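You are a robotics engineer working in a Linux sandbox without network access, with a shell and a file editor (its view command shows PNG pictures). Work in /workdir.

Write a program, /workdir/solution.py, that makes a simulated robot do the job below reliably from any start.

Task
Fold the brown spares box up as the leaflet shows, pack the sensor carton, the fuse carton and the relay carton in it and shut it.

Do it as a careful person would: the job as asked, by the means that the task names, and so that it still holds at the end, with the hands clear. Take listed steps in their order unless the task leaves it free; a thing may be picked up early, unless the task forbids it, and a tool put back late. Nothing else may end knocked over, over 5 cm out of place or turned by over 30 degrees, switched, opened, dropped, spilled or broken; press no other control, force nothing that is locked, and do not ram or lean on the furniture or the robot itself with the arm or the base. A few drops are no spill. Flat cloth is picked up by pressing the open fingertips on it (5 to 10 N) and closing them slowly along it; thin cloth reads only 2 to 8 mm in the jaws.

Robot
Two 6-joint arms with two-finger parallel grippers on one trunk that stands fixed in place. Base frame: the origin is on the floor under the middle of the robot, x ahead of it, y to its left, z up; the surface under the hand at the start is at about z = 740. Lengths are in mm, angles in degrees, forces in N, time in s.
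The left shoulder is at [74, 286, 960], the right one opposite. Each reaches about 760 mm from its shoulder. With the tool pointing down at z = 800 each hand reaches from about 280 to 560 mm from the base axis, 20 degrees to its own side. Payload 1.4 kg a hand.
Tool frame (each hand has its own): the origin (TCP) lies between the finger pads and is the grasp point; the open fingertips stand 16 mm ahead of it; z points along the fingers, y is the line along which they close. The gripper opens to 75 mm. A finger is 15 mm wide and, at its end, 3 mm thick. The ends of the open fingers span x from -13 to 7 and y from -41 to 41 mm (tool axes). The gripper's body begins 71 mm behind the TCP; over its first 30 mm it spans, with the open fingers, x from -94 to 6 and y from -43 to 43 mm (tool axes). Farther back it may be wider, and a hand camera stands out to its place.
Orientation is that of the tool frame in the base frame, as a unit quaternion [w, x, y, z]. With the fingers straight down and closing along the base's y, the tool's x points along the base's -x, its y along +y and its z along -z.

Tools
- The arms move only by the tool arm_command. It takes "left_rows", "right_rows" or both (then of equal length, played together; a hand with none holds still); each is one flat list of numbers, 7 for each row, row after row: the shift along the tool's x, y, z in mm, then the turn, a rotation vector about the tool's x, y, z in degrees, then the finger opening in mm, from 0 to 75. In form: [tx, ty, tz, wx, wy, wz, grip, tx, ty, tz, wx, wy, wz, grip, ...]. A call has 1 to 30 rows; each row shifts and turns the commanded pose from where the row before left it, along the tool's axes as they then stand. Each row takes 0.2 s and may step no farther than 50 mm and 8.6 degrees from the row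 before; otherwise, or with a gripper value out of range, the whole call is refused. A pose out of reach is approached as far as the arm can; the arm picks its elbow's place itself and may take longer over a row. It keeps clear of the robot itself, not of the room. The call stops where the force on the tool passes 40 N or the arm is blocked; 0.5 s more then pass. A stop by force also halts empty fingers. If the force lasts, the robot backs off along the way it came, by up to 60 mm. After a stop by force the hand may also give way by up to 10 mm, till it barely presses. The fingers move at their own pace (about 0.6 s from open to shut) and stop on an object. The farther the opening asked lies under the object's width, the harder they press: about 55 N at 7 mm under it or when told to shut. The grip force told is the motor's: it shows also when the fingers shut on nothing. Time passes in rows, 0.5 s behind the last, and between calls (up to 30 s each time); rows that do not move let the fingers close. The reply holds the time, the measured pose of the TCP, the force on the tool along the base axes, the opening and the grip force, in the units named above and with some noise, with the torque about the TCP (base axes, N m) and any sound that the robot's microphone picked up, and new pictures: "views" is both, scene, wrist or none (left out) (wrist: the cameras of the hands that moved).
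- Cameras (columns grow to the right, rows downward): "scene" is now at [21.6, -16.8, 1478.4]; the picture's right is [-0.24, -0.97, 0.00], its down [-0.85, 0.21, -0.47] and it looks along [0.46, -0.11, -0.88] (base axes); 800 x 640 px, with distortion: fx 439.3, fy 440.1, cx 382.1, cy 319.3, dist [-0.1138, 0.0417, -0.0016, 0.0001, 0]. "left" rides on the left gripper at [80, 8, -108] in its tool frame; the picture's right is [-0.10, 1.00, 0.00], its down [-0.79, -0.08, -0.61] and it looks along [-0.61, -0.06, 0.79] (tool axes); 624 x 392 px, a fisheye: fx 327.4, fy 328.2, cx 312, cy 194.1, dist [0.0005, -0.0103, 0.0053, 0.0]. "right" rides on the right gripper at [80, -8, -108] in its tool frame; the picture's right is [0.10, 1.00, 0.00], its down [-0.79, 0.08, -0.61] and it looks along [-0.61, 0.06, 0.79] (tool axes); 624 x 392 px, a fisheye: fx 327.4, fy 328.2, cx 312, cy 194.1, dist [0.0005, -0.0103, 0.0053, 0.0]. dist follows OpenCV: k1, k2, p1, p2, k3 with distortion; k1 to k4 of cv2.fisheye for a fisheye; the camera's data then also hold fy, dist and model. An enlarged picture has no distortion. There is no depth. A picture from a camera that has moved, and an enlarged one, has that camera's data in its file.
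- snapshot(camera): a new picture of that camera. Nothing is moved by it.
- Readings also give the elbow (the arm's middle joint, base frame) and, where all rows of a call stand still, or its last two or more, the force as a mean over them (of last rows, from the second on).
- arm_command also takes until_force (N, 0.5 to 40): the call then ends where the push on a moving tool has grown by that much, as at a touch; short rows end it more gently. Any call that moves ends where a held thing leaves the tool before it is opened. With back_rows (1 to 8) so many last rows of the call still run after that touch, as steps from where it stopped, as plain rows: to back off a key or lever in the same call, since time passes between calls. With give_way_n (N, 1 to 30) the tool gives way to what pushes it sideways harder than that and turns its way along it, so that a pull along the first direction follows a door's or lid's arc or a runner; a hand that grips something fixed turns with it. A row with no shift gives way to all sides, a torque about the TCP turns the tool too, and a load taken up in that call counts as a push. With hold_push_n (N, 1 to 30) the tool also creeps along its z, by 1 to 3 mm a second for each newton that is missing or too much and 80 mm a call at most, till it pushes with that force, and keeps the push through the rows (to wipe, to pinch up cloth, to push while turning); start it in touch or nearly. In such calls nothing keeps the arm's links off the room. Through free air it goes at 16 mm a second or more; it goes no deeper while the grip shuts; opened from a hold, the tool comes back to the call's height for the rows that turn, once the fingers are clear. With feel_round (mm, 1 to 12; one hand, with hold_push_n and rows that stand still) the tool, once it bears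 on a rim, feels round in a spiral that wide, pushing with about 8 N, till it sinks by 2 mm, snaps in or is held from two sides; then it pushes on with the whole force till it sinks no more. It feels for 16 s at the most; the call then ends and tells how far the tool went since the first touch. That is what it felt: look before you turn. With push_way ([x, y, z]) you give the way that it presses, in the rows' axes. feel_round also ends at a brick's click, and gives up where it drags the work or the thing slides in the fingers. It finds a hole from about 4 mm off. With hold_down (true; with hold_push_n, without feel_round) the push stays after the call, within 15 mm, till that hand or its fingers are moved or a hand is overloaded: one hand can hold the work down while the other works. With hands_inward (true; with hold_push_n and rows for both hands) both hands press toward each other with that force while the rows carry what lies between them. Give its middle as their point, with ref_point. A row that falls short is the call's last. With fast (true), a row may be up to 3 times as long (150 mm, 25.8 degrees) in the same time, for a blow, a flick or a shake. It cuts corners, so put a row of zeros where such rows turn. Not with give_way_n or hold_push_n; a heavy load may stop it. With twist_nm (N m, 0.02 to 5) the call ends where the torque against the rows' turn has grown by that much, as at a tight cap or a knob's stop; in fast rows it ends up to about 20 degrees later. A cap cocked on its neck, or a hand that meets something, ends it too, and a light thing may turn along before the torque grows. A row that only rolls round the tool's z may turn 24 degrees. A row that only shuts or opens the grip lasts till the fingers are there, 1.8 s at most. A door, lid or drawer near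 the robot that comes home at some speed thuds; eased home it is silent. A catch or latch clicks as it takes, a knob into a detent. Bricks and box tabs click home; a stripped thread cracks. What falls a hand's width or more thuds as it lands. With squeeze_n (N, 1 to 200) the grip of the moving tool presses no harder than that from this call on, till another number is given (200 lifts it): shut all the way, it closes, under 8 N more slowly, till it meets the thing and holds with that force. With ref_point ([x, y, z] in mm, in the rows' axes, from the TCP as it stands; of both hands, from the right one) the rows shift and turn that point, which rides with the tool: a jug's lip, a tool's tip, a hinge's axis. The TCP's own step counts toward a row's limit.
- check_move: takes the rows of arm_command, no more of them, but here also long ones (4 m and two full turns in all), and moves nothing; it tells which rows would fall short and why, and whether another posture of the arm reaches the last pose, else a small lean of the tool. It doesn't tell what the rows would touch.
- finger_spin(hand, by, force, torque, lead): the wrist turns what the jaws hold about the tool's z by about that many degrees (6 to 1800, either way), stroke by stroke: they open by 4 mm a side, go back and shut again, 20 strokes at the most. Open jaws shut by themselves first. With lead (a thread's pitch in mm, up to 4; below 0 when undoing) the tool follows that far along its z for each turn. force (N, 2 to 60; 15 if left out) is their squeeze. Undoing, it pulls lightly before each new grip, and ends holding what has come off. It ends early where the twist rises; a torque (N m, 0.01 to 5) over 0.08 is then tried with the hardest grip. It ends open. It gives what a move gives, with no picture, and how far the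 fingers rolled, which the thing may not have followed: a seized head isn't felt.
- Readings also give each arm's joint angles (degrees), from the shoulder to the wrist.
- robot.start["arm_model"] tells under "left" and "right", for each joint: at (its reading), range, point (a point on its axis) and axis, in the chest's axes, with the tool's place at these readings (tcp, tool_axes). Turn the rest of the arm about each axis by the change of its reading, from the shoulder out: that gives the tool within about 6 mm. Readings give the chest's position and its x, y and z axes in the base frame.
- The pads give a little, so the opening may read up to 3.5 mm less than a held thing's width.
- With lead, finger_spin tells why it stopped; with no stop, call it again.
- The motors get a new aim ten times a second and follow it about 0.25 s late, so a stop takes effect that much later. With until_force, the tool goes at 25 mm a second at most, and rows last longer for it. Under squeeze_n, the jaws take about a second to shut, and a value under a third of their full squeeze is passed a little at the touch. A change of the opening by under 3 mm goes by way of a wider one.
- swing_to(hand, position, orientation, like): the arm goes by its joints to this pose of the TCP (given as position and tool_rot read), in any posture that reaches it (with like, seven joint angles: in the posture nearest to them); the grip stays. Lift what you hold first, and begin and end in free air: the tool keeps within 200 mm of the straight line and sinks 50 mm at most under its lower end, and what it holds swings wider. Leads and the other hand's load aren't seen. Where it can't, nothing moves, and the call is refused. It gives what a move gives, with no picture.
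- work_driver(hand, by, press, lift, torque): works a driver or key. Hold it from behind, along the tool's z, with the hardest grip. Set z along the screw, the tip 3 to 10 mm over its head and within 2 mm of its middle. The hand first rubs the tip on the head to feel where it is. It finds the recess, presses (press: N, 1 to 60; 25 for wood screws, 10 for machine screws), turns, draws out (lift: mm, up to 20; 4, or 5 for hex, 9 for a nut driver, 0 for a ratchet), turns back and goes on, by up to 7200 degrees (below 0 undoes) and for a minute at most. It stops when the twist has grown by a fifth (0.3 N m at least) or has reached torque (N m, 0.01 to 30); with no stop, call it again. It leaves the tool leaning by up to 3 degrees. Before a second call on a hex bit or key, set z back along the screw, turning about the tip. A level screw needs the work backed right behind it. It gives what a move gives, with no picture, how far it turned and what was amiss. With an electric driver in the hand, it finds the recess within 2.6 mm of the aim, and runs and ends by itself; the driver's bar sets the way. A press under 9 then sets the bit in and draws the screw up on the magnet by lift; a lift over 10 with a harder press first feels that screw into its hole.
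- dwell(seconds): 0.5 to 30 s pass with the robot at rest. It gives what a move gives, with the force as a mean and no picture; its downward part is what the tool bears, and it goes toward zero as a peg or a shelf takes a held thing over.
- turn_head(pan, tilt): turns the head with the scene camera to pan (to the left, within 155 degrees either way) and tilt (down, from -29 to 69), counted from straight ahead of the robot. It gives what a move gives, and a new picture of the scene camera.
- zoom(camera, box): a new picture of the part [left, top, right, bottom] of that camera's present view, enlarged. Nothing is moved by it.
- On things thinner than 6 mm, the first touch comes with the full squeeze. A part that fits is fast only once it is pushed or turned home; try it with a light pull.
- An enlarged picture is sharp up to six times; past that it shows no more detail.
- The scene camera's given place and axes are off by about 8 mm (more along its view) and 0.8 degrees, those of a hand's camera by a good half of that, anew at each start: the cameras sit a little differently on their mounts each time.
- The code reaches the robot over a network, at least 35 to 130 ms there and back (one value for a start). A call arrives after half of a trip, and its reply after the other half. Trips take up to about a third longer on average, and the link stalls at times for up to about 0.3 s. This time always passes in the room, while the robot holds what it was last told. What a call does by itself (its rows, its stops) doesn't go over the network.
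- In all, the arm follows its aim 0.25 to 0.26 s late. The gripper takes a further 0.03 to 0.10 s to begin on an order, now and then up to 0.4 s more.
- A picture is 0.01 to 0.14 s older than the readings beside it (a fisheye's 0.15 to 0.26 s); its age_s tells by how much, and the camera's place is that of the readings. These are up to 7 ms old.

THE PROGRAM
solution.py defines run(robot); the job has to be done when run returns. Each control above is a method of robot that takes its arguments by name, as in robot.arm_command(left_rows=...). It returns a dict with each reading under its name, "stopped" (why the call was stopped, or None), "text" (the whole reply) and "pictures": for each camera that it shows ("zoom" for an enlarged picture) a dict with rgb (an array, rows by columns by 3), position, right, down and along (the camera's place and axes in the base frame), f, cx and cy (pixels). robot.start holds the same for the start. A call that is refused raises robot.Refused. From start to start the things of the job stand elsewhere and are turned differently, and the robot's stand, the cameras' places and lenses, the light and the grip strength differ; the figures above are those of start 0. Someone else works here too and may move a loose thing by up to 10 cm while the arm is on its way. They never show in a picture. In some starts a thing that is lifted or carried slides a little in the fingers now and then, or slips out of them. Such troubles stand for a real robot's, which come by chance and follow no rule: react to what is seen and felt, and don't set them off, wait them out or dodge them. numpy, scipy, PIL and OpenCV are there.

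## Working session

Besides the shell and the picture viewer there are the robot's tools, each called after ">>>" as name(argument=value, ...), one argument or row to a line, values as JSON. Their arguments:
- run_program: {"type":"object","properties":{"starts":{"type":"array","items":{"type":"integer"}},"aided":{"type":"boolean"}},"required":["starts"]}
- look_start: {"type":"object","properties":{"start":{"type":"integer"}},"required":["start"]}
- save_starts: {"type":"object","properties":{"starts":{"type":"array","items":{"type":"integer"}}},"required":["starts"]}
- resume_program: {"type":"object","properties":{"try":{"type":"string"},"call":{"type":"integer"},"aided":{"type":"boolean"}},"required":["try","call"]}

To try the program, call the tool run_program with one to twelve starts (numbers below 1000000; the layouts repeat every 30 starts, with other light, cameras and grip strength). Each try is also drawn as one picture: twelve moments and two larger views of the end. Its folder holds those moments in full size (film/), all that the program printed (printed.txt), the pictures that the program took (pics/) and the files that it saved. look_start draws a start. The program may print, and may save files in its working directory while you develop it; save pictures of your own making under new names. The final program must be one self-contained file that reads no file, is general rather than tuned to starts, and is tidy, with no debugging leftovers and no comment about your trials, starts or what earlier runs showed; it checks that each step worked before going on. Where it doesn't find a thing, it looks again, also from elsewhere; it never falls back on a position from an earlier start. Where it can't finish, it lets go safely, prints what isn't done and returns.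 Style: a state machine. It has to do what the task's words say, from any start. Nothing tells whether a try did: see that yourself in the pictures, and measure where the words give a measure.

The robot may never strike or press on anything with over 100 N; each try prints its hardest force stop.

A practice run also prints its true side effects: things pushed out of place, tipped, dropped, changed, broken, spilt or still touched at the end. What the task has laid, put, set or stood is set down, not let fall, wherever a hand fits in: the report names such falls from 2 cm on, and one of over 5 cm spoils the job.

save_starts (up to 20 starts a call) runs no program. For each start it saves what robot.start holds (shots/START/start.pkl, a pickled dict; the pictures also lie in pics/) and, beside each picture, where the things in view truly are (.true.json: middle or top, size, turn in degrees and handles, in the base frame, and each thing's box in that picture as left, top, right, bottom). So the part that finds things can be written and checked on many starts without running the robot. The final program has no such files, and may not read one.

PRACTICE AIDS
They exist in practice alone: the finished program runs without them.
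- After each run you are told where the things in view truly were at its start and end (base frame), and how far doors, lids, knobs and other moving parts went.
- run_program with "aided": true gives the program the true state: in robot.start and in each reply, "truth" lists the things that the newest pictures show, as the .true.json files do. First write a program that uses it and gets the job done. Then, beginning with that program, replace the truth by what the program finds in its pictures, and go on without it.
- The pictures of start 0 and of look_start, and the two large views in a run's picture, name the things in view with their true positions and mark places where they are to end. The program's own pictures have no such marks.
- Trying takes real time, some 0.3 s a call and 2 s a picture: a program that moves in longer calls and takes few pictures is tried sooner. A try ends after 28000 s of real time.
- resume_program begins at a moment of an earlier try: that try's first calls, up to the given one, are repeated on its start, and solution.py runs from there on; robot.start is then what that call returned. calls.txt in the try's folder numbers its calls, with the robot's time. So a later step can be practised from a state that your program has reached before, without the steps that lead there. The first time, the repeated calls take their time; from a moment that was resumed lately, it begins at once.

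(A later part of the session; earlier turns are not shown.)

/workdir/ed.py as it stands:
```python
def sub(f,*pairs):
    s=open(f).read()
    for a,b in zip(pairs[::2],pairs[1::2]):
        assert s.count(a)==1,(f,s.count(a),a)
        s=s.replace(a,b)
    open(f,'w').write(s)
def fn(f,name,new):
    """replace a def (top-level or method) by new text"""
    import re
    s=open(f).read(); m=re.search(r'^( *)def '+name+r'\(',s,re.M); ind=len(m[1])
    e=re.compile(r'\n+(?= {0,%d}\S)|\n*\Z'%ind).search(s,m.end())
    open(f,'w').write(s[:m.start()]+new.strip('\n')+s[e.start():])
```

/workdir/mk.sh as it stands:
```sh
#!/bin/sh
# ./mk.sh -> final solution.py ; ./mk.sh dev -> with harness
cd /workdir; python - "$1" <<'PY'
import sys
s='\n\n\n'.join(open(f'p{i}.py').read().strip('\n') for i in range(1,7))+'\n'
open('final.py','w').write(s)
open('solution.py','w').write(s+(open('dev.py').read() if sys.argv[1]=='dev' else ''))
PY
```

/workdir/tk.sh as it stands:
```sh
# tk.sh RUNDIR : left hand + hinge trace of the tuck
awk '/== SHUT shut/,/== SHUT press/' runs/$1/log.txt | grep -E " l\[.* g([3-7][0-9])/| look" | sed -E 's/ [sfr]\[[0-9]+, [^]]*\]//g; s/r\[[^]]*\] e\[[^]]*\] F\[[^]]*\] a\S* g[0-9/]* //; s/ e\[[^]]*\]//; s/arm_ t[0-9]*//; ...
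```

```bash
cd /workdir && sed -n 255,310p p6.py; sed -n 30,38p p5.py; sh tk.sh 124_start179; cat dev.py | head -80
```

```text
        if move_carton(self.hands, self.scene, name, (*slot[:2], self.box['yaw']), OVER_WALL):
            self.set_down.add(name)
        return None

    def shut(self):
        angle = self.box['back'] + self.box['lid']
        if self.lid_pressed and angle > 174:
            return State.DONE
        self.lid_pressed = False
        if not self.is_at(SHUTTING_SPOT, *((100, 25) if angle > 163 else (35, 10))):
            return self.carry(carry_by_front, SHUTTING_SPOT)
        if angle > 163:
            self.attempt('press lid', 5)
            self.expect(LID_FREE, angles={'back': 87, 'lid': 93})
            self.lid_pressed = press_lid_home(self.hands, self.box)
            return self.hands.wait(4)
        attempt, flap = self.attempt('shut', 9), self.box['flap']
        self.expect({**LID_FREE, 'flap': (10, 90)}, angles={'back': 87, 'lid': 86, 'flap': 88})
        lower_lid(self.hands, self.box)
        self.box.update(back=55, lid=45)
        return steer_flap(self.hands, self.box, PINCHING if attempt % 2 and flap < 60 else tucking(flap))

    def step(self):
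        """Look at what the last move has done, then let the present state act."""
        try:
            if self.pending:
                self.scene.look(*self.pending)
                self.pending = None
            self.state = getattr(self, self.state.name.lower())() or self.state
        except (Trouble, self.hands.robot.Refused) as trouble:
            print(f'Trouble while {self.state.value}: {trouble}')
            self.recover()
            self.attempt(('trouble', self.state), 8)

    def recover(self):
        for _ in range(3):
            try:
                return self.hands.let_go()
            except Trouble as trouble:
                print(f'Trouble while letting go: {trouble}')
        raise GiveUp

    def run(self):
        try:
            while self.state is not State.DONE:
                self.step()
            print('The box is folded, packed and shut.')
        except GiveUp:
            states = list(State)
            print('Not done:', '; '.join(state.value for state in states[states.index(self.state):-1]))


def run(robot):
    Job(robot).run()


def through(keys, steps):
    """Rows of numbers that run through the keys, changing by less than `steps` each."""
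    keys = np.array(keys, float)
    return [row for start, end in zip(keys, keys[1:])
            for row in np.linspace(start, end, int(np.abs((end - start) / steps).max()) + 2)[1:]]


 .227 l[ 0 -57 82] F[-1 -1 3] a5 g42/0 LBE=90 L=67 box[382 -22 -87]
 .228 l[ 0 -56 81] F[ 0 -1 3] a5 g42/0 
 .229 l[ 0 -56 80] F[0 0 3] a5 g42/0 
 .230 l[ -1 -50 80] F[ 5 -5 1] a6 g42/0 
 .231 l[ 1 -39 77] F[ 1 -5 3] a7 g43/2 BW=85 L=73 LF=74 box[382 -25 -87]
 .232 l[ 2 -30 77] F[ 0 -5 3] a9 g43/1 LF=98
 .233 l[ 2 -22 76] F[-3 -5 4] a10 g43/2 LF=120
 .234 l[-1 10 82] F[-2 1 1] a21 g40/3 LBE=88 BW=80 L=54 LF=130 box[383 -23 -88]
 .235 l[-2 18 82] F[ 6 -2 6] a21 g43/7 BW=77 L=49 LF=108 box[384 -20 -88]
 .236 l[-4 26 75] F[6 0 6] a19 g43/5 BW=67 L=54 LF=85 box[385 -13 -89]
 .237 l[-5 29 70] F[ 5 -3 5] a17 g43/4 BW=50 L=69 LF=80 box[385 -5 -89]
 .238 l[-6 24 65] F[ 3 -3 6] a15 g45/3 LBE=91 BW=40 L=79 LF=78 box[386 4 -89]
 .239 l[-8 14 65] F[ 4 -1 6] a12 g49/3 LBE=109 RBE=111 LF=83 box[387 11 -89]
 .240 l[-9 7 64] F[ 5 -1 7] a10 g50/5 LBE=94 RBE=97 BW=37 LF=79 box[387 19 -89]
 .241 l[-10 -10 62] F[-2 3 6] a7 g61/3 LBE=109 RBE=110 BW=41 LF=73 box[388 27 -89]
 .242 l[-10 -24 62] F[-5 7 6] a5 g64/3 LBE=114 RBE=115 BW=38 L=83 box[388 42 -90]
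 .243 l[-10 -25 61] F[-5 6 5] a5 g64/3 box[388 43 -90]
 .244 l[ -9 -26 61] F[-5 5 4] a4 g64/3
 .245 l[ -9 -26 61] F[-5 6 6] a4 g64/3 
 .246 l[ -5 -40 75] F[0 1 2] a1 g64/0 !stopped in row 3 (left hand): the held thing left the tool; the command
 .247 l[ -5 -47 97] F[ 0 2 -2] a-1 g64/0 L=52 LF=70 box[385 58 -91]
 .248 l[ -5 -63 166] F[-6 5 2] a8 g64/0 BW=53 L=49
 .249 l[ -3 -69 185] F[ 0 -1 -2] a11 g64/0 


# ---- development harness (not part of the final program)
import pickle as _pk, os as _os, json as _js, traceback as _tb
np.set_printoptions(precision=1,suppress=True,linewidth=200)
_KEYS={'FW':'front','WT':'top','IW':'inner','BW':'back','L':'lid','LF':'flap'}
for _n,_s in(('R',1),('L',-1)): _KEYS.update({_n+'S':('side',_s),_n+'FE':('ear',_s,-1),_n+'BE':('ear',_s,1),_n+'LW':('wing',_s)})
_CFG=_js.load(open('/workdir/cfg.json'))
def _log(*a): print(*a,file=open('log.txt','a'))
class _Spy:
    def __init__(s,r): s.r=r; s.start=r.start; s.Refused=r.Refused; s.n=0; s.ang={}; s.said={}; s.place=None; s.t=r.start.get('t',0); s.cart={}; s.job=None; s.see(r.start)
    def see(s,r):
        for t in r.get('truth') or []:
            n=t['name'].replace('brown spares box','').strip()
            if n=='': s.place=np.array([*t['centre'][:2],wrap(t['yaw']+90)]); s.tilt=t['tilt']
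            elif 'now' in t: s.ang[''.join(w[0] for w in n.split()).upper()]=t['now']
            elif 'carton' in n: s.cart[n[0]]=[int(x) for x in(*t['centre'],wrap(t['yaw']+90,180),t['tilt'])]
    def news(s):
        o=[f'{k}={v:.0f}' for k,v in s.ang.items() if abs(v-s.said.get(k,0))>1.9]+[f'{k}{v}' for k,v in s.cart.items() if v!=s.said.get(k)]
        s.said.update({k:v for k,v in s.ang.items() if abs(v-s.said.get(k,0))>1.9}); s.said.update(s.cart)
        if s.place is not None and str((s.place,s.tilt))!=s.said.get('p'): s.said['p']=str((s.place,s.tilt)); o.append(f'box{s.place.astype(int)} tilt{s.tilt}')
        return ' '.join(o)
    def __getattr__(s,name):
        def call(**k):
            if name=='arm_command' and s.job and s.job.state.name in _CFG.get('watch',{}) and 'views' not in k: k['views']=_CFG['watch'][s.job.state.name]
            s.n+=1; r=getattr(s.r,name)(**k); s.t=r.get('t',s.t); s.see(r); o=''
            if name=='arm_command' and s.job:
                B=np.linalg.inv(s.job.box.frame)
                for a in s.job.hands.arms.values():
                    if a.name+'_rows' in k:
                        p=a.true_pose(r)[:3,3]; o+=f" {a.name[0]}{apply(B,p).round().astype(int)} e{(B[:3,:3]@(p-a.way.tip)).round().astype(int)} F{(B[:3,:3]@r[a.name+'_force']).round().astype(int)} {'a%.0f '%np.degrees(np.arcsin((B@a.true_pose(r))[1,2])) if s.job.state.name=='SHUT' else ''}g{r[a.name+'_grip_width']:.0f}/{r[a.name+'_gripper_force']:.0f}"
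                o+=''.join(' !'+l[:200] for l in r['text'].split('\n') if l and not l.startswith(('t:','left_','right_','chest','head','stops so','left joints','right joints')))
            _log(f'  .{s.n} {name[:4]} t{s.t:.0f}',' '.join(o.split()),s.news()); return r
        return call
def run(robot):
    spy=_Spy(robot)
    if robot.start.get('t',1)>0:
        spy.n,start,d=_pk.load(open(_CFG['resume'],'rb')); spy.start=start; job=Job(spy)
        job.state=State[d['state']]; job.tries=Counter({(k[0],State[k[1][6:]]) if isinstance(k,tuple) and str(k[1]).startswith('State.') else k:v for k,v in d['tries'].items()})
        vars(job).update(d['job']); job.pending=d['pending'] and (d['pending'][0],d['pending'][1] and Box(d['pending'][1]))
        vars(job.hands).update(d['hands']); vars(job.scene).update(d['scene']); job.scene.box=Box(d['box'])
        for k,v in d['views'].items(): setattr(job.scene,k,View(*v))
        for k,a in job.hands.arms.items(): vars(a).update(d['arms'][k]); a.way=Way(*a.way)
        exec(_CFG.get('patch',''))
    else: job=Job(spy)
    spy.job=job; step=job.step; measure=job.scene.measure; attempt=job.attempt; cal=job.scene.calibrate; recover=job.recover
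    def _measure(guesses,hinges):
        ok=measure(guesses,hinges); b=job.box
        _log(' look',ok,f'{job.scene.view.agreement(b):.2f}',b.place.round(),'' if spy.place is None else (b.place-spy.place).round(),*[f'{k}={b[v]:.0f}/{spy.ang.get(k,-1):.0f}' for k,v in _KEYS.items() if v in (hinges or {})])
        _pk.dump(([dict(g) for g in guesses],hinges,job.scene.view.camera,dict(b),spy.ang,spy.place),open(f'look_{spy.n:03d}.pkl','wb')); return ok
    def _attempt(a,l): _log('==',job.state.name,a,job.tries[a],f't{spy.t:.0f} ck{spy.ck}'); return attempt(a,l)
    def _cal(r):
        m=cal(r); _log(' cal',m,*[(a.joint_error,a.base_error) for a in job.hands.arms.values()]); return m
    def _recover(): _log('!! TROUBLE',_tb.format_exc().strip().split('\n')[-1][:250]); return recover()
    def _step():
        sc=job.scene; spy.ck=spy.n
        if sc.overview and _CFG.get('ck',1):
            d=dict(state=job.state.name,tries={(k[0],str(k[1])) if isinstance(k,tuple) and isinstance(k[1],State) else k:v for k,v in job.tries.items()},
              job={k:v for k,v in vars(job).items() if k not in('hands','scene','state','tries','pending') and not callable(v)},pending=job.pending and (job.pending[0],job.pending[1] and dict(job.pending[1])),
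              hands={k:({a:b for a,b in v.items() if a!='pictures'} if k=='reply' else v) for k,v in vars(job.hands).items() if k not in('robot','arms')},box=dict(sc.box),
              scene={k:v for k,v in vars(sc).items() if k not in('robot','hands','box','overview','view') and not callable(v)},views={k:({**getattr(sc,k).lens,'rgb':np.uint8(getattr(sc,k).lens['rgb'])},getattr(sc,k).camera) for k in('overview','view')},
              arms={k:{**vars(a),'way':tuple(a.way)} for k,a in job.hands.arms.items()})
            st={**spy.start,'pictures':{k:v for k,v in spy.start['pictures'].items() if k!='scene'}}
            if not _os.path.exists(f'ck_{spy.n}.pkl'): _pk.dump((spy.n,st,d),open(f'ck_{spy.n}.pkl','wb'))
        if job.state.name in _CFG.get('stop',[]) or spy.t>_CFG.get('tmax',1e9): raise GiveUp
        step()
    job.step=_step; job.scene.measure=_measure; job.attempt=_attempt; job.scene.calibrate=_cal; job.recover=_recover
    job.run()
    if job.state is State.DONE:
        a=dict(spy.ang); spy.dwell(seconds=30); spy.snapshot(camera='scene'); print('creep',*[f'{k} {a.get(k)}>{spy.ang.get(k)}' for k in('BW','L','LF')])
    print(job.state.name,f't{spy.t:.0f}',{str(k).replace("'",''):v for k,v in job.tries.items() if v>1})
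```

```bash
cd /workdir && for r in runs/123_start*; do echo "## $r"; sh tk.sh $(basename $r) | head -12; done
```

```text
## runs/123_start170
 .224 l[ 1 -54 81] F[0 0 3] a2 g42/0 L=68
 .225 l[ 1 -54 80] F[0 0 4] a2 g42/0 
 .226 l[ 0 -54 80] F[0 1 4] a3 g42/0 LBE=90
 .227 l[ 1 -31 51] F[ 5 -12 8] a4 g50/19 BW=86 L=87 LF=102 box[388 -22 -89]
 .228 l[ 1 -46 42] F[-4 5 1] a-1 g64/0 L=94 LF=85 box[386 -11 -90]
 .229 l[ 1 -48 43] F[-3 5 0] a-1 g64/0 box[386 -9 -90]
 .230 l[ 0 -72 193] F[ 1 0 -3] a10 g64/0 box[386 -8 -90]
 .231 l[ 11 -155 212] F[-5 3 2] a24 g64/0 
 look True 0.98 [388. -8. -89.] [2. 0. 1.] BW=87/87 L=93/94 LF=80/85
## runs/123_start171
 .254 l[ 2 -52 80] F[ 0 -1 3] a2 g42/0 L=68
 .255 l[ 2 -52 80] F[ 0 -1 2] a3 g42/0 
 .256 l[ 1 -51 79] F[ 1 -1 2] a3 g42/0 box[393 -23 -85]
 .257 l[ 2 -25 60] F[ 4 -12 11] a5 g48/10 LBE=89 L=79 BW=85 LF=112
 .258 l[ 1 -46 44] F[-3 5 1] a-1 g64/0 L=92 BW=87 LF=87 box[393 -21 -85]
 .259 l[ 2 -47 44] F[-3 4 0] a-2 g64/0 
 .260 l[ 0 -70 194] F[ 1 1 -2] a9 g64/0 
 .261 l[ 9 -156 213] F[-5 1 2] a24 g64/0 
 look True 0.99 [394. -21. -86.] [ 1. 0. -1.] BW=87/87 L=90/92 LF=86/86
## runs/123_start172
 .212 l[ 0 -53 82] F[-1 -1 4] a3 g42/0 L=68
 .213 l[ 0 -53 80] F[0 1 2] a3 g42/0 
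 .214 l[ 0 -53 80] F[-1 -1 3] a3 g42/0 
 .215 l[ 1 -31 54] F[ 4 -10 9] a4 g50/20 BW=86 L=85 LF=104 box[378 -17 -85]
 .216 l[ 1 -46 43] F[-4 5 1] a-1 g64/1 L=93 LF=86 box[377 -8 -86]
 .217 l[ 1 -47 44] F[-5 6 0] a-1 g64/0 
 .218 l[ -1 -71 194] F[ 1 -1 -2] a10 g64/0
 .219 l[ 11 -154 214] F[-5 2 1] a25 g64/0 
 look True 0.99 [388. -10. -87.] [10. -2. -1.] BW=87/87 L=90/93 LF=85/86
## runs/123_start173
 .221 l[ 1 -53 81] F[-1 1 3] a5 g42/0 L=68 box[374 -19 -87]
 .222 l[ 1 -53 79] F[-1 0 5] a5 g42/0 
 .223 l[ 1 -53 79] F[0 0 3] a5 g42/0 box[374 -18 -87]
 .224 l[ 3 -31 41] F[ 2 -6 4] a2 g48/1 BW=87 L=94 LF=85 box[374 -19 -87]
 .225 l[ 0 -45 42] F[-4 5 0] a-1 g64/1 box[373 -5 -88]
 .226 l[ 0 -46 42] F[-4 5 1] a-1 g64/0 box[374 -5 -88]
 .227 l[ -3 -67 193] F[ 0 1 -2] a10 g64/0 box[373 -3 -88]
 .228 l[ 10 -152 213] F[-5 2 1] a24 g64/0 
 look True 0.99 [384. -3. -87.] [11. 0. 1.] BW=87/87 L=90/95 LF=84/84
## runs/123_start174
 .217 l[ 3 -57 82] F[ 0 -1 3] a3 g42/0 L=68 box[396 -20 -86]
 .218 l[ 3 -56 81] F[0 0 3] a3 g42/0 
 .219 l[ 2 -56 80] F[-1 -1 2] a4 g42/0 
 .220 l[ 1 -28 54] F[ 4 -12 8] a5 g49/17 BW=86 L=84 LF=106 box[396 -22 -86] tilt1
 .221 l[ 1 -45 44] F[-5 6 0] a-0 g64/1 L=92 LF=87 box[394 -17 -86]
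 .222 l[ 1 -47 44] F[-5 5 1] a-0 g64/1 box[394 -15 -86]
 .223 l[ -1 -73 193] F[ 1 -1 -2] a9 g64/0 box[393 -14 -86]
 .224 l[ 10 -153 213] F[-7 2 1] a24 g64/0 
 look True 0.99 [394. -12. -86.] [1. 2. 0.] BW=86/87 L=96/92 LF=80/87
## runs/123_start175
 .226 l[ 0 -54 82] F[0 0 3] a7 g42/0 L=67
 .227 l[ 0 -54 81] F[0 0 3] a7 g42/0 
 .228 l[ 0 -54 81] F[0 0 3] a7 g42/0 
 .229 l[-1 -9 72] F[ 4 -9 13] a8 g48/6 BW=83 LF=131 box[391 -22 -88]
 .230 l[ -3 -42 49] F[-4 4 2] a-0 g64/0 BW=90 LF=94 L=85 box[390 -17 -88]
 .231 l[ -2 -44 49] F[-4 5 1] a-0 g64/0 box[389 -16 -88]
 .232 l[ -1 -68 191] F[ 2 -1 -3] a10 g64/0 RBE=86 BW=50 LBE=86 LF=74 L=47 box[389 -12 -88]
 .233 l[ 9 -152 215] F[-6 1 1] a24 g64/0 
 look True 0.98 [394. -12. -88.] [ 4. 0. -0.] BW=48/50 L=50/47 LF=68/74
 .238 l[ 0 -50 81] F[-1 -1 3] a3 g42/0 
 .239 l[ 0 -50 80] F[ 0 -2 3] a3 g42/0 
 .240 l[ 0 -49 80] F[ 1 -1 2] a3 g42/0
## runs/123_start176
 .228 l[ 2 -56 81] F[-1 -1 4] a5 g42/0 L=68 box[388 -18 -87]
 .229 l[ 2 -56 79] F[ 0 -1 4] a5 g42/0 
 .230 l[ 2 -56 79] F[0 0 4] a5 g42/0 
 .231 l[ 2 -31 49] F[ 2 -9 8] a4 g51/16 RBE=89 BW=86 LBE=89 L=88 LF=99 box[388 -21 -87]
 .232 l[ 1 -48 43] F[-4 7 0] a-1 g64/1 RBE=91 L=93 LF=86 box[386 -17 -87]
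 .233 l[ 1 -49 43] F[-5 6 1] a-1 g64/0 BW=88 box[386 -16 -87]
 .234 l[ -1 -72 193] F[-2 2 -2] a9 g64/0
 .235 l[ 13 -154 214] F[-6 2 2] a24 g64/0 
 look True 0.99 [390. -16. -87.] [4. 0. 0.] BW=87/87 L=90/94 LF=86/86
## runs/123_start177
 .225 l[ 1 -53 80] F[-1 0 4] a3 g42/0 L=68
 .226 l[ 1 -52 79] F[0 0 4] a3 g42/0 
 .227 l[ 1 -52 78] F[-1 0 3] a3 g42/0 
 .228 l[ 1 -28 55] F[ 4 -11 9] a5 g49/12 BW=86 RBE=89 L=85 LF=106 box[395 -18 -84] tilt2
 .229 l[ 2 -46 42] F[-4 6 0] a-1 g64/0 L=95 LF=85 box[392 -6 -85]
 .230 l[ 2 -47 42] F[-3 5 0] a-1 g64/0 box[392 -4 -85]
 .231 l[ -3 -72 190] F[ 1 0 -2] a9 g64/0 box[391 -1 -85]
 .232 l[ 8 -153 212] F[-5 1 2] a24 g64/0 
 look True 0.98 [390. -2. -85.] [-0. -2. -0.] BW=87/87 L=90/95 LF=86/85
## runs/123_start178
 .229 l[ 2 -55 84] F[0 1 3] a2 g42/0 L=66
 .230 l[ 2 -55 84] F[1 0 3] a3 g42/0 
 .231 l[ 1 -55 83] F[ 0 -1 3] a3 g42/0 
 .232 l[ 3 -24 59] F[ 4 -10 9] a6 g50/17 BW=85 RBE=89 L=79 LF=112 box[392 -30 -87]
 .233 l[ 0 -49 47] F[-4 5 1] a-0 g64/1 BW=88 L=89 LF=89 box[392 -25 -88]
 .234 l[ 0 -49 47] F[-4 5 1] a-1 g64/0
 .235 l[ -2 -77 195] F[ 1 1 -2] a9 g64/0 box[391 -24 -88]
 .236 l[ 11 -160 213] F[-6 2 1] a24 g64/0 
 look True 0.99 [388. -15. -87.] [-2. 9. 1.] BW=86/86 L=89/89 LF=85/88
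## runs/123_start179
 .227 l[ 0 -57 82] F[ 0 -1 3] a5 g42/0 L=67 box[382 -22 -87]
 .228 l[ 0 -57 81] F[ 1 -1 3] a5 g42/0 
 .229 l[ 0 -56 81] F[1 0 2] a5 g42/0 
 .230 l[-3 13 66] F[ 6 -5 7] a13 g47/6 LBE=88 L=60 LF=147 BW=80 box[384 -23 -88]
 .231 l[ -7 -25 65] F[-4 6 5] a5 g63/5 L=55 LF=134 BW=91 box[385 -6 -89]
 .232 l[ -7 -33 65] F[0 2 5] a4 g65/8 L=58 LF=129 box[384 -2 -89]
 .233 l[ -3 -73 191] F[ 1 1 -2] a9 g64/0 L=38 LF=82 BW=50 box[382 20 -88]
 .234 l[ 9 -157 214] F[-6 1 2] a24 g64/0 
 look True 0.87 [391. 24. -88.] [9. 4. 0.] BW=8/50 L=84/38 LF=79/82
 look True 0.87 [393. -14. -89.] [9. 2. 0.] BW=5/49
 .244 l[ 1 -55 82] F[-1 -1 2] a2 g42/0 BW=90
 .245 l[ 0 -54 81] F[ 0 -1 2] a3 g42/0 
## runs/123_start182
 .229 l[ 0 -54 82] F[0 0 3] a3 g42/0 L=67
 .230 l[ 0 -54 81] F[0 0 3] a3 g42/0 
 .231 l[ 0 -53 81] F[0 1 3] a3 g42/0 
 .232 l[ 0 -31 51] F[ 3 -10 6] a4 g49/14 L=88 LF=101 BW=86 LBE=89 RBE=89 box[378 -25 -87] tilt2
 .233 l[ -2 -43 44] F[-4 6 1] a-0 g64/1 L=92 LF=86 box[378 -24 -87]
 .234 l[ -2 -46 45] F[-5 6 0] a-0 g64/0
 .235 l[ -4 -71 192] F[ 1 -1 -2] a9 g64/0 box[377 -23 -87]
 .236 l[ 7 -158 212] F[-5 0 1] a24 g64/0 
 look True 0.98 [394. -21. -86.] [17. 2. 1.] BW=87/87 L=90/92 LF=86/86
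## runs/123_start195
 .234 l[ 2 -56 80] F[ 0 -1 4] a2 g42/0 L=69 box[402 -26 -86]
 .235 l[ 2 -55 79] F[-1 -1 3] a2 g42/0 
 .236 l[ 1 -55 78] F[ 1 -1 4] a2 g42/0
 .237 l[ 1 -32 49] F[ 3 -11 8] a4 g49/14 BW=86 LBE=89 L=88 LF=99 LLW=97 box[402 -27 -86]
 .238 l[ 0 -49 43] F[-3 4 2] a-1 g64/0 L=94 LF=86 box[399 -13 -86]
 .239 l[ 1 -51 43] F[-5 6 2] a-1 g64/0 box[399 -11 -86]
 .240 l[ 0 -71 194] F[-2 2 0] a10 g64/0 box[398 -11 -86]
 .241 l[ 11 -162 211] F[-6 3 1] a24 g64/0 
 look True 0.99 [390. -10. -86.] [-8. 2. -0.] BW=87/87 L=90/94 LF=86/85
```

```bash
cd /workdir; grep -n "^[A-Z_, ]* = " p1.py | head -30; for d in bak*/; do echo $d; grep -A6 "^def tucking\|^TUCK" $d/p5.py 2>/dev/null | grep "(1[56]" ; done
```

```text
21:X, Y, Z = np.eye(3)
22:RIGHT, LEFT = 1, -1
23:BACK, FRONT = 1, -1
24:SIDES = (RIGHT, LEFT)
25:TABLE = 740.0
85:CARD = 3.0
86:HALF_WIDTH, HALF_DEPTH = 101.5, 71.5
87:SIDE_EDGE = 139.8
88:LID_HINGE, LID_LENGTH, LID_HALF_WIDTH = 109.8, 132.9, 97.0
89:WALL_TOP = 41.0
123:PANELS = make_panels()
126:OUTLINE = (
138:CARTONS = {'relay': (42, 60, 26), 'fuse': (40, 70, 20), 'sensor': (45, 85, 24)}
145:SLABS = {name: slab(panel.outline, CARD) for name, panel in PANELS.items()}
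bak/
bak093/
bak096/
bak101/
TUCK = ((159, 119, 42, 32, 0, 2), (159, 112, 42, 33, 1, 2), (161, 97, 42, 35, 11, 4),
        (165, 95, 42, 30, 13, 4), (177, 92, 42, 7, 15, 10), (177, 92, 48, 5, 9, 9),
PINCH = ((157, 102, 75, 32, 0, 2), (157, 85, 67, 31, 3, 2), (157, 85, 52, 47, 3, 2), (157, 85, 42, 60, 3, 2),
         *[(157, 85, 38, 64, 3, 2)] * 5, (157, 88, 55, 46, 1, 2), (157, 90, 75, 32, 0, 2), (158, 92, 75, 14, 0, 2))
bak102/
    return ((159, 112 + 3.5 * more, 42, 24 + 4 * more, 0, 2), (159, 106 + 3 * more, 42, 24 + 4 * more, 1, 2),
            (160, 92 + 2 * more, 42, 27 + 4 * more, 15 - more, 4), (165, 92 + more, 42, 27 + more, 15 - more, 4),
bak103/
    return ((159, 112 + 3.5 * more, 42, 24 + 4 * more, 0, 2), (159, 106 + 3 * more, 42, 24 + 4 * more, 1, 2),
            (160, 92 + 2 * more, 42, 27 + 4 * more, 15 - more, 4), (165, 92 + more, 42, 27 + more, 15 - more, 4),
bak110/
    return ((159, 112 + 3.5 * more, 42, 24 + 4 * more, 0, 2), (159, 106 + 3 * more, 42, 24 + 4 * more, 1, 2),
            (160, 92 + 2 * more, 42, 27 + 4 * more, 15 - more, 4), (165, 92 + more, 42, 27 + more, 15 - more, 4),
bak123/
    return ((159, 112 + 3.5 * more, 42, 24 + 4 * more, 0, 2), (159, 106 + 3 * more, 42, 24 + 4 * more, 1, 2),
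            (160, 92 + 2 * more, 42, 27 + 4 * more, 15 - more, 4), (165, 92 + more, 42, 27 + more, 15 - more, 4),
```

```bash
cd /workdir && cat > /tmp/e.py <<'E'
from ed import *
sub('p5.py',"(160, 92 + 2 * more, 42, 27 + 4 * more, 15 - more, 4), (165, 92 + more, 42, 27 + more, 15 - more, 4),",
"(160, 92 + 2 * more, 42, 27 + 4 * more, 11, 4), (165, 92 + more, 42, 21 + 3 * more, 15 - more, 6),")
E
PYTHONPATH=. python /tmp/e.py && ./mk.sh dev
```

```text
(no output)
```

>>> resume_program(
  try="123_start179",
  call=221,
  aided=true,
)

```text
start 179: the program ran to its end; ended at 760 s after 26 calls; force stops 0; side effects: none; picture: runs/125_start179/film.png
truly, at the start (base frame, mm): brown spares box middle [464.0, -144.0, 741.0], turned 94.0 degrees; sensor carton middle [406.0, 298.0, 752.0], turned -38.0 degrees; brown spares box inside top [462.0, -144.0, 743.0], turned 94.0 degrees; fuse carton middle [568.0, -375.0, 750.0], turned -152.0 degrees; relay carton middle [366.0, -336.0, 753.0], turned -66.0 degrees; brown spares box right lid wing middle [277.0, -47.0, 741.0], turned to 0.0 degrees (shut 90.0, open 0.0); brown spares box left back ear middle [384.0, -271.0, 741.0], turned to 0.0 degrees (shut 90.0, open 0.0); brown spares box left lid wing middle [294.0, -269.0, 741.0], turned to 0.0 degrees (shut 90.0, open 0.0); brown spares box right back ear middle [365.0, -31.0, 741.0], turned to 0.0 degrees (shut 90.0, open 0.0); brown spares box left side middle [473.0, -265.0, 741.0], turned to 0.0 degrees (shut 90.0, open 0.0); brown spares box lid middle [288.0, -158.0, 741.0], turned to -0.0 degrees (shut 90.0, open 0.0); brown spares box lid flap middle [207.0, -164.0, 741.0], turned to -0.0 degrees (shut 90.0, open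 0.0); brown spares box back wall middle [374.0, -151.0, 741.0], turned to -0.0 degrees (shut 90.0, open 0.0); brown spares box right side middle [455.0, -24.0, 741.0], turned to 0.0 degrees (shut 90.0, open 0.0); brown spares box left front ear middle [565.0, -257.0, 741.0], turned to 0.0 degrees (shut 90.0, open 0.0); brown spares box front wall middle [555.0, -137.0, 741.0], turned to -0.0 degrees (shut 90.0, open 0.0)
truly, at the end (base frame, mm): brown spares box middle [381.0, -23.0, 741.0], turned -176.0 degrees; sensor carton middle [438.0, -21.0, 755.0], turned -177.0 degrees; brown spares box inside top [381.0, -25.0, 743.0], turned -176.0 degrees; fuse carton middle [378.0, -21.0, 753.0], turned -177.0 degrees; relay carton middle [322.0, -29.0, 756.0], turned -176.0 degrees; brown spares box back wall middle [386.0, -96.0, 761.0], turned to 86.6 degrees (shut 90.0, open 0.0); brown spares box right back ear middle [305.0, -97.0, 761.0], turned to 89.2 degrees (shut 90.0, open 0.0); brown spares box left back ear middle [465.0, -86.0, 761.0], turned to 89.2 degrees (shut 90.0, open 0.0); brown spares box lid middle [381.0, -30.0, 781.0], turned to 91.9 degrees (shut 90.0, open 0.0); brown spares box right lid wing middle [286.0, -34.0, 767.0], turned to 98.0 degrees (shut 90.0, open 0.0); brown spares box left lid wing middle [476.0, -21.0, 767.0], turned to 98.3 degrees (shut 90.0, open 0.0); brown spares box wall top middle [376.0, 45.0, 780.0], turned to 82.8 degrees (shut 90.0, open 0.0); brown spares box right side middle [279.0, -30.0, 761.0], turned to 88.7 degrees (shut 90.0, open 0.0); brown spares box left side middle [482.0, -16.0, 761.0], turned to 88.7 degrees (shut 90.0, open 0.0); brown spares box lid flap middle [377.0, 37.0, 768.0], turned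 to 86.9 degrees (shut 90.0, open 0.0); brown spares box inner wall middle [376.0, 41.0, 762.0], turned to 96.1 degrees (shut 90.0, open 0.0)
truly, parts that move: brown spares box right lid wing turns from 90 (shut) to 0 (open) degrees: 0 at the start, 0 to 99.3 on the way, 98 at the end; brown spares box left back ear turns from 90 (shut) to 0 (open) degrees: 0 at the start, 0 to 90.7 on the way, 89.2 at the end; brown spares box left lid wing turns from 90 (shut) to 0 (open) degrees: 0 at the start, 0 to 99.6 on the way, 98.3 at the end; brown spares box right back ear turns from 90 (shut) to 0 (open) degrees: 0 at the start, 0 to 92.2 on the way, 89.2 at the end; brown spares box left side turns from 90 (shut) to 0 (open) degrees: 0 at the start, 0 to 88.7 on the way, 88.7 at the end; brown spares box lid turns from 90 (shut) to 0 (open) degrees: -0 at the start, -0 to 91.9 on the way, 91.9 at the end; brown spares box lid flap turns from 90 (shut) to 0 (open) degrees: -0 at the start, -0 to 115.1 on the way, 86.9 at the end; brown spares box back wall turns from 90 (shut) to 0 (open) degrees: -0 at the start, -0 to 90.8 on the way, 86.6 at the end
Not done: shutting the lid
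SHUT t760 {'clear': 2, 'slide': 3}
```

```bash
cd /workdir; sh tk.sh 125_start179
```

```text
 .227 l[ 1 -57 82] F[-1 -1 3] a5 g42/0 L=66
 .228 l[ 1 -56 81] F[0 0 3] a5 g42/0 
 .229 l[ 0 -56 81] F[ 0 -1 3] a5 g42/0 
 .230 l[ -1 -51 80] F[ 6 -5 1] a5 g42/0 
 .231 l[ 1 -39 77] F[ 1 -5 3] a7 g43/1 BW=84 L=74 LF=73 box[382 -26 -87]
 .232 l[ 2 -30 75] F[-2 -3 4] a9 g43/2 LF=100
 .233 l[ 2 -26 72] F[ 4 -10 3] a9 g43/2 LF=111 box[381 -26 -86]
 .234 l[ 3 -26 66] F[ 5 -11 4] a8 g43/3 L=76 LF=114 box[380 -26 -86]
 .235 l[ 3 -26 65] F[ 4 -14 7] a8 g43/3 RBE=90
 .236 l[ 4 -27 63] F[ 4 -15 9] a7 g44/6 
 .237 l[ 4 -28 61] F[ 4 -14 11] a6 g44/9 L=80 LF=112 box[381 -26 -86]
 .238 l[ 3 -30 54] F[ 3 -9 7] a4 g48/7 L=84 LF=104
 .239 l[ 3 -34 43] F[ 5 -7 3] a2 g51/2 BW=86 L=91 LF=87
 .240 l[ 3 -36 43] F[ 6 -4 1] a1 g55/0 
 .241 l[ 0 -46 44] F[-4 6 0] a-0 g64/1 box[381 -24 -86]
 .242 l[ 0 -48 44] F[-3 5 0] a-1 g64/1 box[381 -23 -86]
 .243 l[ 0 -49 44] F[-4 5 1] a-1 g64/0 
 .244 l[ 1 -49 44] F[-3 3 1] a-1 g64/0 
 .245 l[ -4 -51 74] F[ 1 0 -2] a-2 g64/0
 .246 l[ -4 -57 129] F[-6 5 1] a1 g64/0 
 .247 l[ -2 -72 193] F[ 1 0 -3] a10 g64/0 
```

```bash
cd /workdir && echo '{"stop":[],"tmax":1300,"watch":{},"ck":1}' > cfg.json && ./mk.sh && mkdir -p bak126 && cp p?.py solution.py bak126/ && awk 'length>120' solution.py | wc -l; python -m pyflakes solution.py 2>&1 | head; grep -n "open(\|truth\|pickle" solution.py | head; wc -l solution.py
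```

```text
0
python3.13: No module named pyflakes
1941 solution.py
```

>>> run_program(
  starts=[200,201,202,203,204,205,206,207,208,209,210,211],
  aided=false,
)

```text
start 200: the program ran to its end; ended at 780 s after 246 calls; force stops 0; side effects: none; picture: runs/126_start200/film.png
truly, at the start (base frame, mm): brown spares box middle [345.0, -8.0, 741.0], turned -107.0 degrees; sensor carton middle [334.0, 229.0, 752.0], turned 56.0 degrees; brown spares box inside top [346.0, -9.0, 743.0], turned -107.0 degrees; fuse carton middle [482.0, -248.0, 750.0], turned 1.0 degrees; relay carton middle [254.0, -273.0, 753.0], turned -5.0 degrees; brown spares box left front ear middle [293.0, 134.0, 741.0], turned to 0.0 degrees (shut 90.0, open 0.0); brown spares box left side middle [380.0, 107.0, 741.0], turned to 0.0 degrees (shut 90.0, open 0.0); brown spares box front wall middle [258.0, 19.0, 741.0], turned to -0.0 degrees (shut 90.0, open 0.0); brown spares box wall top middle [237.0, 25.0, 741.0], turned to -0.0 degrees (shut 90.0, open 0.0); brown spares box inner wall middle [216.0, 32.0, 741.0], turned to 0.0 degrees (shut 90.0, open 0.0); brown spares box left back ear middle [466.0, 80.0, 741.0], turned to 0.0 degrees (shut 90.0, open 0.0); brown spares box back wall middle [432.0, -35.0, 741.0], turned to -0.0 degrees (shut 90.0, open 0.0); brown spares box right side middle [309.0, -123.0, 741.0], turned to 0.0 degrees (shut 90.0, open 0.0); brown spares box right front ear middle [222.0, -96.0, 741.0], turned to 0.0 degrees (shut 90.0, open 0.0); brown spares box right back ear middle [395.0, -150.0, 741.0], turned to 0.0 degrees (shut 90.0, open 0.0); brown spares box left lid wing middle [549.0, 45.0, 741.0], turned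 to 0.0 degrees (shut 90.0, open 0.0)
truly, at the end (base frame, mm): brown spares box middle [388.0, -5.0, 741.0], turned -179.0 degrees; sensor carton middle [450.0, -8.0, 755.0], turned -1.0 degrees; brown spares box inside top [388.0, -7.0, 743.0], turned -179.0 degrees; brown spares box wall top middle [387.0, 64.0, 780.0], turned to 85.1 degrees (shut 90.0, open 0.0); brown spares box front wall middle [386.0, 67.0, 761.0], turned to 89.2 degrees (shut 90.0, open 0.0); brown spares box inner wall middle [387.0, 60.0, 762.0], turned to 93.8 degrees (shut 90.0, open 0.0); brown spares box back wall middle [390.0, -78.0, 761.0], turned to 86.9 degrees (shut 90.0, open 0.0); brown spares box lid flap middle [387.0, 55.0, 760.0], turned to 84.2 degrees (shut 90.0, open 0.0); brown spares box right back ear middle [310.0, -75.0, 760.0], turned to 89.4 degrees (shut 90.0, open 0.0); brown spares box left front ear middle [464.0, 65.0, 760.0], turned to 89.5 degrees (shut 90.0, open 0.0); brown spares box left back ear middle [469.0, -72.0, 760.0], turned to 89.3 degrees (shut 90.0, open 0.0); brown spares box lid middle [388.0, -12.0, 777.0], turned to 95.1 degrees (shut 90.0, open 0.0); brown spares box right lid wing middle [293.0, -12.0, 763.0], turned to 99.5 degrees (shut 90.0, open 0.0); brown spares box right side middle [287.0, -7.0, 761.0], turned to 91.9 degrees (shut 90.0, open 0.0); brown spares box left lid wing middle [483.0, -8.0, 763.0], turned to 98.2 degrees (shut 90.0, open 0.0); brown spares box left side middle [489.0, -3.0, 761.0], turned to 91.1 degrees (shut 90.0, open 0.0)
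truly, parts that move: brown spares box left front ear turns from 90 (shut) to 0 (open) degrees: 0 at the start, -76.1 to 155 on the way, 89.5 at the end; brown spares box left side turns from 90 (shut) to 0 (open) degrees: 0 at the start, -0.1 to 159.7 on the way, 91.1 at the end; brown spares box front wall turns from 90 (shut) to 0 (open) degrees: -0 at the start, -0.1 to 91.1 on the way, 89.2 at the end; brown spares box wall top turns from 90 (shut) to 0 (open) degrees: -0 at the start, -0 to 98.1 on the way, 85.1 at the end; brown spares box inner wall turns from 90 (shut) to 0 (open) degrees: 0 at the start, 0 to 107.7 on the way, 93.8 at the end; brown spares box left back ear turns from 90 (shut) to 0 (open) degrees: 0 at the start, -76 to 157.3 on the way, 89.3 at the end; brown spares box back wall turns from 90 (shut) to 0 (open) degrees: -0 at the start, -0.6 to 90.7 on the way, 86.9 at the end; brown spares box right side turns from 90 (shut) to 0 (open) degrees: 0 at the start, -0.1 to 158.5 on the way, 91.9 at the end
The box is folded, packed and shut.

start 201: the program ran to its end; ended at 818 s after 266 calls; force stops 0; side effects: none; picture: runs/126_start201/film.png
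truly, at the start (base frame, mm): brown spares box middle [500.0, -33.0, 741.0], turned 94.0 degrees; sensor carton middle [404.0, 172.0, 752.0], turned -83.0 degrees; brown spares box inside top [498.0, -33.0, 743.0], turned 94.0 degrees; fuse carton middle [357.0, -262.0, 750.0], turned 71.0 degrees; relay carton middle [618.0, -259.0, 753.0], turned 4.0 degrees; brown spares box left lid wing middle [330.0, -157.0, 741.0], turned to 0.0 degrees (shut 90.0, open 0.0); brown spares box left back ear middle [419.0, -160.0, 741.0], turned to 0.0 degrees (shut 90.0, open 0.0); brown spares box right lid wing middle [314.0, 65.0, 741.0], turned to 0.0 degrees (shut 90.0, open 0.0); brown spares box left side middle [509.0, -153.0, 741.0], turned to 0.0 degrees (shut 90.0, open 0.0); brown spares box right back ear middle [401.0, 80.0, 741.0], turned to 0.0 degrees (shut 90.0, open 0.0); brown spares box lid middle [324.0, -46.0, 741.0], turned to -0.0 degrees (shut 90.0, open 0.0); brown spares box lid flap middle [243.0, -52.0, 741.0], turned to -0.0 degrees (shut 90.0, open 0.0); brown spares box back wall middle [409.0, -40.0, 741.0], turned to -0.0 degrees (shut 90.0, open 0.0); brown spares box right side middle [491.0, 87.0, 741.0], turned to 0.0 degrees (shut 90.0, open 0.0); brown spares box left front ear middle [600.0, -146.0, 741.0], turned to 0.0 degrees (shut 90.0, open 0.0); brown spares box front wall middle [590.0, -26.0, 741.0], turned to -0.0 degrees (shut 90.0, open 0.0)
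truly, at the end (base frame, mm): brown spares box middle [388.0, -18.0, 741.0], turned -176.0 degrees; sensor carton middle [447.0, -14.0, 755.0], turned -175.0 degrees; brown spares box inside top [388.0, -20.0, 743.0], turned -176.0 degrees; relay carton middle [326.0, -19.0, 756.0], turned -176.0 degrees; brown spares box wall top middle [383.0, 50.0, 780.0], turned to 85.2 degrees (shut 90.0, open 0.0); brown spares box front wall middle [382.0, 53.0, 761.0], turned to 89.2 degrees (shut 90.0, open 0.0); brown spares box inner wall middle [383.0, 46.0, 761.0], turned to 93.6 degrees (shut 90.0, open 0.0); brown spares box lid flap middle [383.0, 42.0, 766.0], turned to 86.1 degrees (shut 90.0, open 0.0); brown spares box back wall middle [393.0, -91.0, 761.0], turned to 86.7 degrees (shut 90.0, open 0.0); brown spares box right back ear middle [313.0, -93.0, 761.0], turned to 89.2 degrees (shut 90.0, open 0.0); brown spares box right front ear middle [304.0, 44.0, 761.0], turned to 89.5 degrees (shut 90.0, open 0.0); brown spares box left front ear middle [461.0, 56.0, 761.0], turned to 89.5 degrees (shut 90.0, open 0.0); brown spares box lid middle [388.0, -25.0, 780.0], turned to 93.0 degrees (shut 90.0, open 0.0); brown spares box left back ear middle [473.0, -80.0, 761.0], turned to 89.2 degrees (shut 90.0, open 0.0); brown spares box right lid wing middle [293.0, -30.0, 766.0], turned to 97.2 degrees (shut 90.0, open 0.0); brown spares box right side middle [286.0, -26.0, 761.0], turned to 88.8 degrees (shut 90.0, open 0.0)
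truly, parts that move: brown spares box left lid wing turns from 90 (shut) to 0 (open) degrees: 0 at the start, 0 to 168 on the way, 95.5 at the end; brown spares box left back ear turns from 90 (shut) to 0 (open) degrees: 0 at the start, -69.4 to 156 on the way, 89.2 at the end; brown spares box right lid wing turns from 90 (shut) to 0 (open) degrees: 0 at the start, 0 to 170.5 on the way, 97.2 at the end; brown spares box left side turns from 90 (shut) to 0 (open) degrees: 0 at the start, 0 to 157.9 on the way, 88.8 at the end; brown spares box right back ear turns from 90 (shut) to 0 (open) degrees: 0 at the start, -75.3 to 159.3 on the way, 89.2 at the end; brown spares box lid turns from 90 (shut) to 0 (open) degrees: -0 at the start, -0.4 to 93 on the way, 93 at the end; brown spares box lid flap turns from 90 (shut) to 0 (open) degrees: -0 at the start, -0 to 113.5 on the way, 86.1 at the end; brown spares box back wall turns from 90 (shut) to 0 (open) degrees: -0 at the start, -0.6 to 90.7 on the way, 86.7 at the end
The box is folded, packed and shut.

start 202: the program ran to its end; ended at 761 s after 246 calls; force stops 0; side effects: none; picture: runs/126_start202/film.png
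truly, at the start (base frame, mm): brown spares box middle [422.0, 72.0, 741.0], turned -108.0 degrees; sensor carton middle [483.0, 393.0, 752.0], turned 16.0 degrees; brown spares box inside top [424.0, 72.0, 743.0], turned -108.0 degrees; fuse carton middle [307.0, -204.0, 750.0], turned -4.0 degrees; relay carton middle [405.0, -175.0, 753.0], turned 81.0 degrees; brown spares box left front ear middle [372.0, 215.0, 741.0], turned to 0.0 degrees (shut 90.0, open 0.0); brown spares box right front ear middle [298.0, -14.0, 741.0], turned to 0.0 degrees (shut 90.0, open 0.0); brown spares box right side middle [385.0, -43.0, 741.0], turned to 0.0 degrees (shut 90.0, open 0.0); brown spares box inner wall middle [293.0, 113.0, 741.0], turned to 0.0 degrees (shut 90.0, open 0.0); brown spares box wall top middle [314.0, 107.0, 741.0], turned to -0.0 degrees (shut 90.0, open 0.0); brown spares box front wall middle [336.0, 100.0, 741.0], turned to -0.0 degrees (shut 90.0, open 0.0); brown spares box left side middle [459.0, 187.0, 741.0], turned to 0.0 degrees (shut 90.0, open 0.0); brown spares box right back ear middle [471.0, -70.0, 741.0], turned to 0.0 degrees (shut 90.0, open 0.0); brown spares box left back ear middle [545.0, 159.0, 741.0], turned to 0.0 degrees (shut 90.0, open 0.0); brown spares box back wall middle [508.0, 44.0, 741.0], turned to -0.0 degrees (shut 90.0, open 0.0); brown spares box right lid wing middle [558.0, -88.0, 741.0], turned to 0.0 degrees (shut 90.0, open 0.0)
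truly, at the end (base frame, mm): brown spares box middle [379.0, -16.0, 741.0], turned -178.0 degrees; sensor carton middle [440.0, -13.0, 755.0], turned 1.0 degrees; brown spares box inside top [379.0, -18.0, 743.0], turned -178.0 degrees; fuse carton middle [381.0, -13.0, 753.0], turned -179.0 degrees; relay carton middle [317.0, -21.0, 756.0], turned 2.0 degrees; brown spares box wall top middle [377.0, 52.0, 780.0], turned to 85.3 degrees (shut 90.0, open 0.0); brown spares box front wall middle [377.0, 56.0, 761.0], turned to 89.2 degrees (shut 90.0, open 0.0); brown spares box inner wall middle [377.0, 48.0, 761.0], turned to 93.6 degrees (shut 90.0, open 0.0); brown spares box back wall middle [381.0, -89.0, 761.0], turned to 86.8 degrees (shut 90.0, open 0.0); brown spares box lid flap middle [377.0, 44.0, 761.0], turned to 84.7 degrees (shut 90.0, open 0.0); brown spares box right back ear middle [301.0, -87.0, 761.0], turned to 89.4 degrees (shut 90.0, open 0.0); brown spares box right front ear middle [299.0, 50.0, 761.0], turned to 89.5 degrees (shut 90.0, open 0.0); brown spares box left back ear middle [461.0, -82.0, 760.0], turned to 89.3 degrees (shut 90.0, open 0.0); brown spares box lid middle [379.0, -23.0, 778.0], turned to 94.6 degrees (shut 90.0, open 0.0); brown spares box right lid wing middle [284.0, -24.0, 764.0], turned to 98.1 degrees (shut 90.0, open 0.0); brown spares box right side middle [277.0, -20.0, 761.0], turned to 89.3 degrees (shut 90.0, open 0.0)
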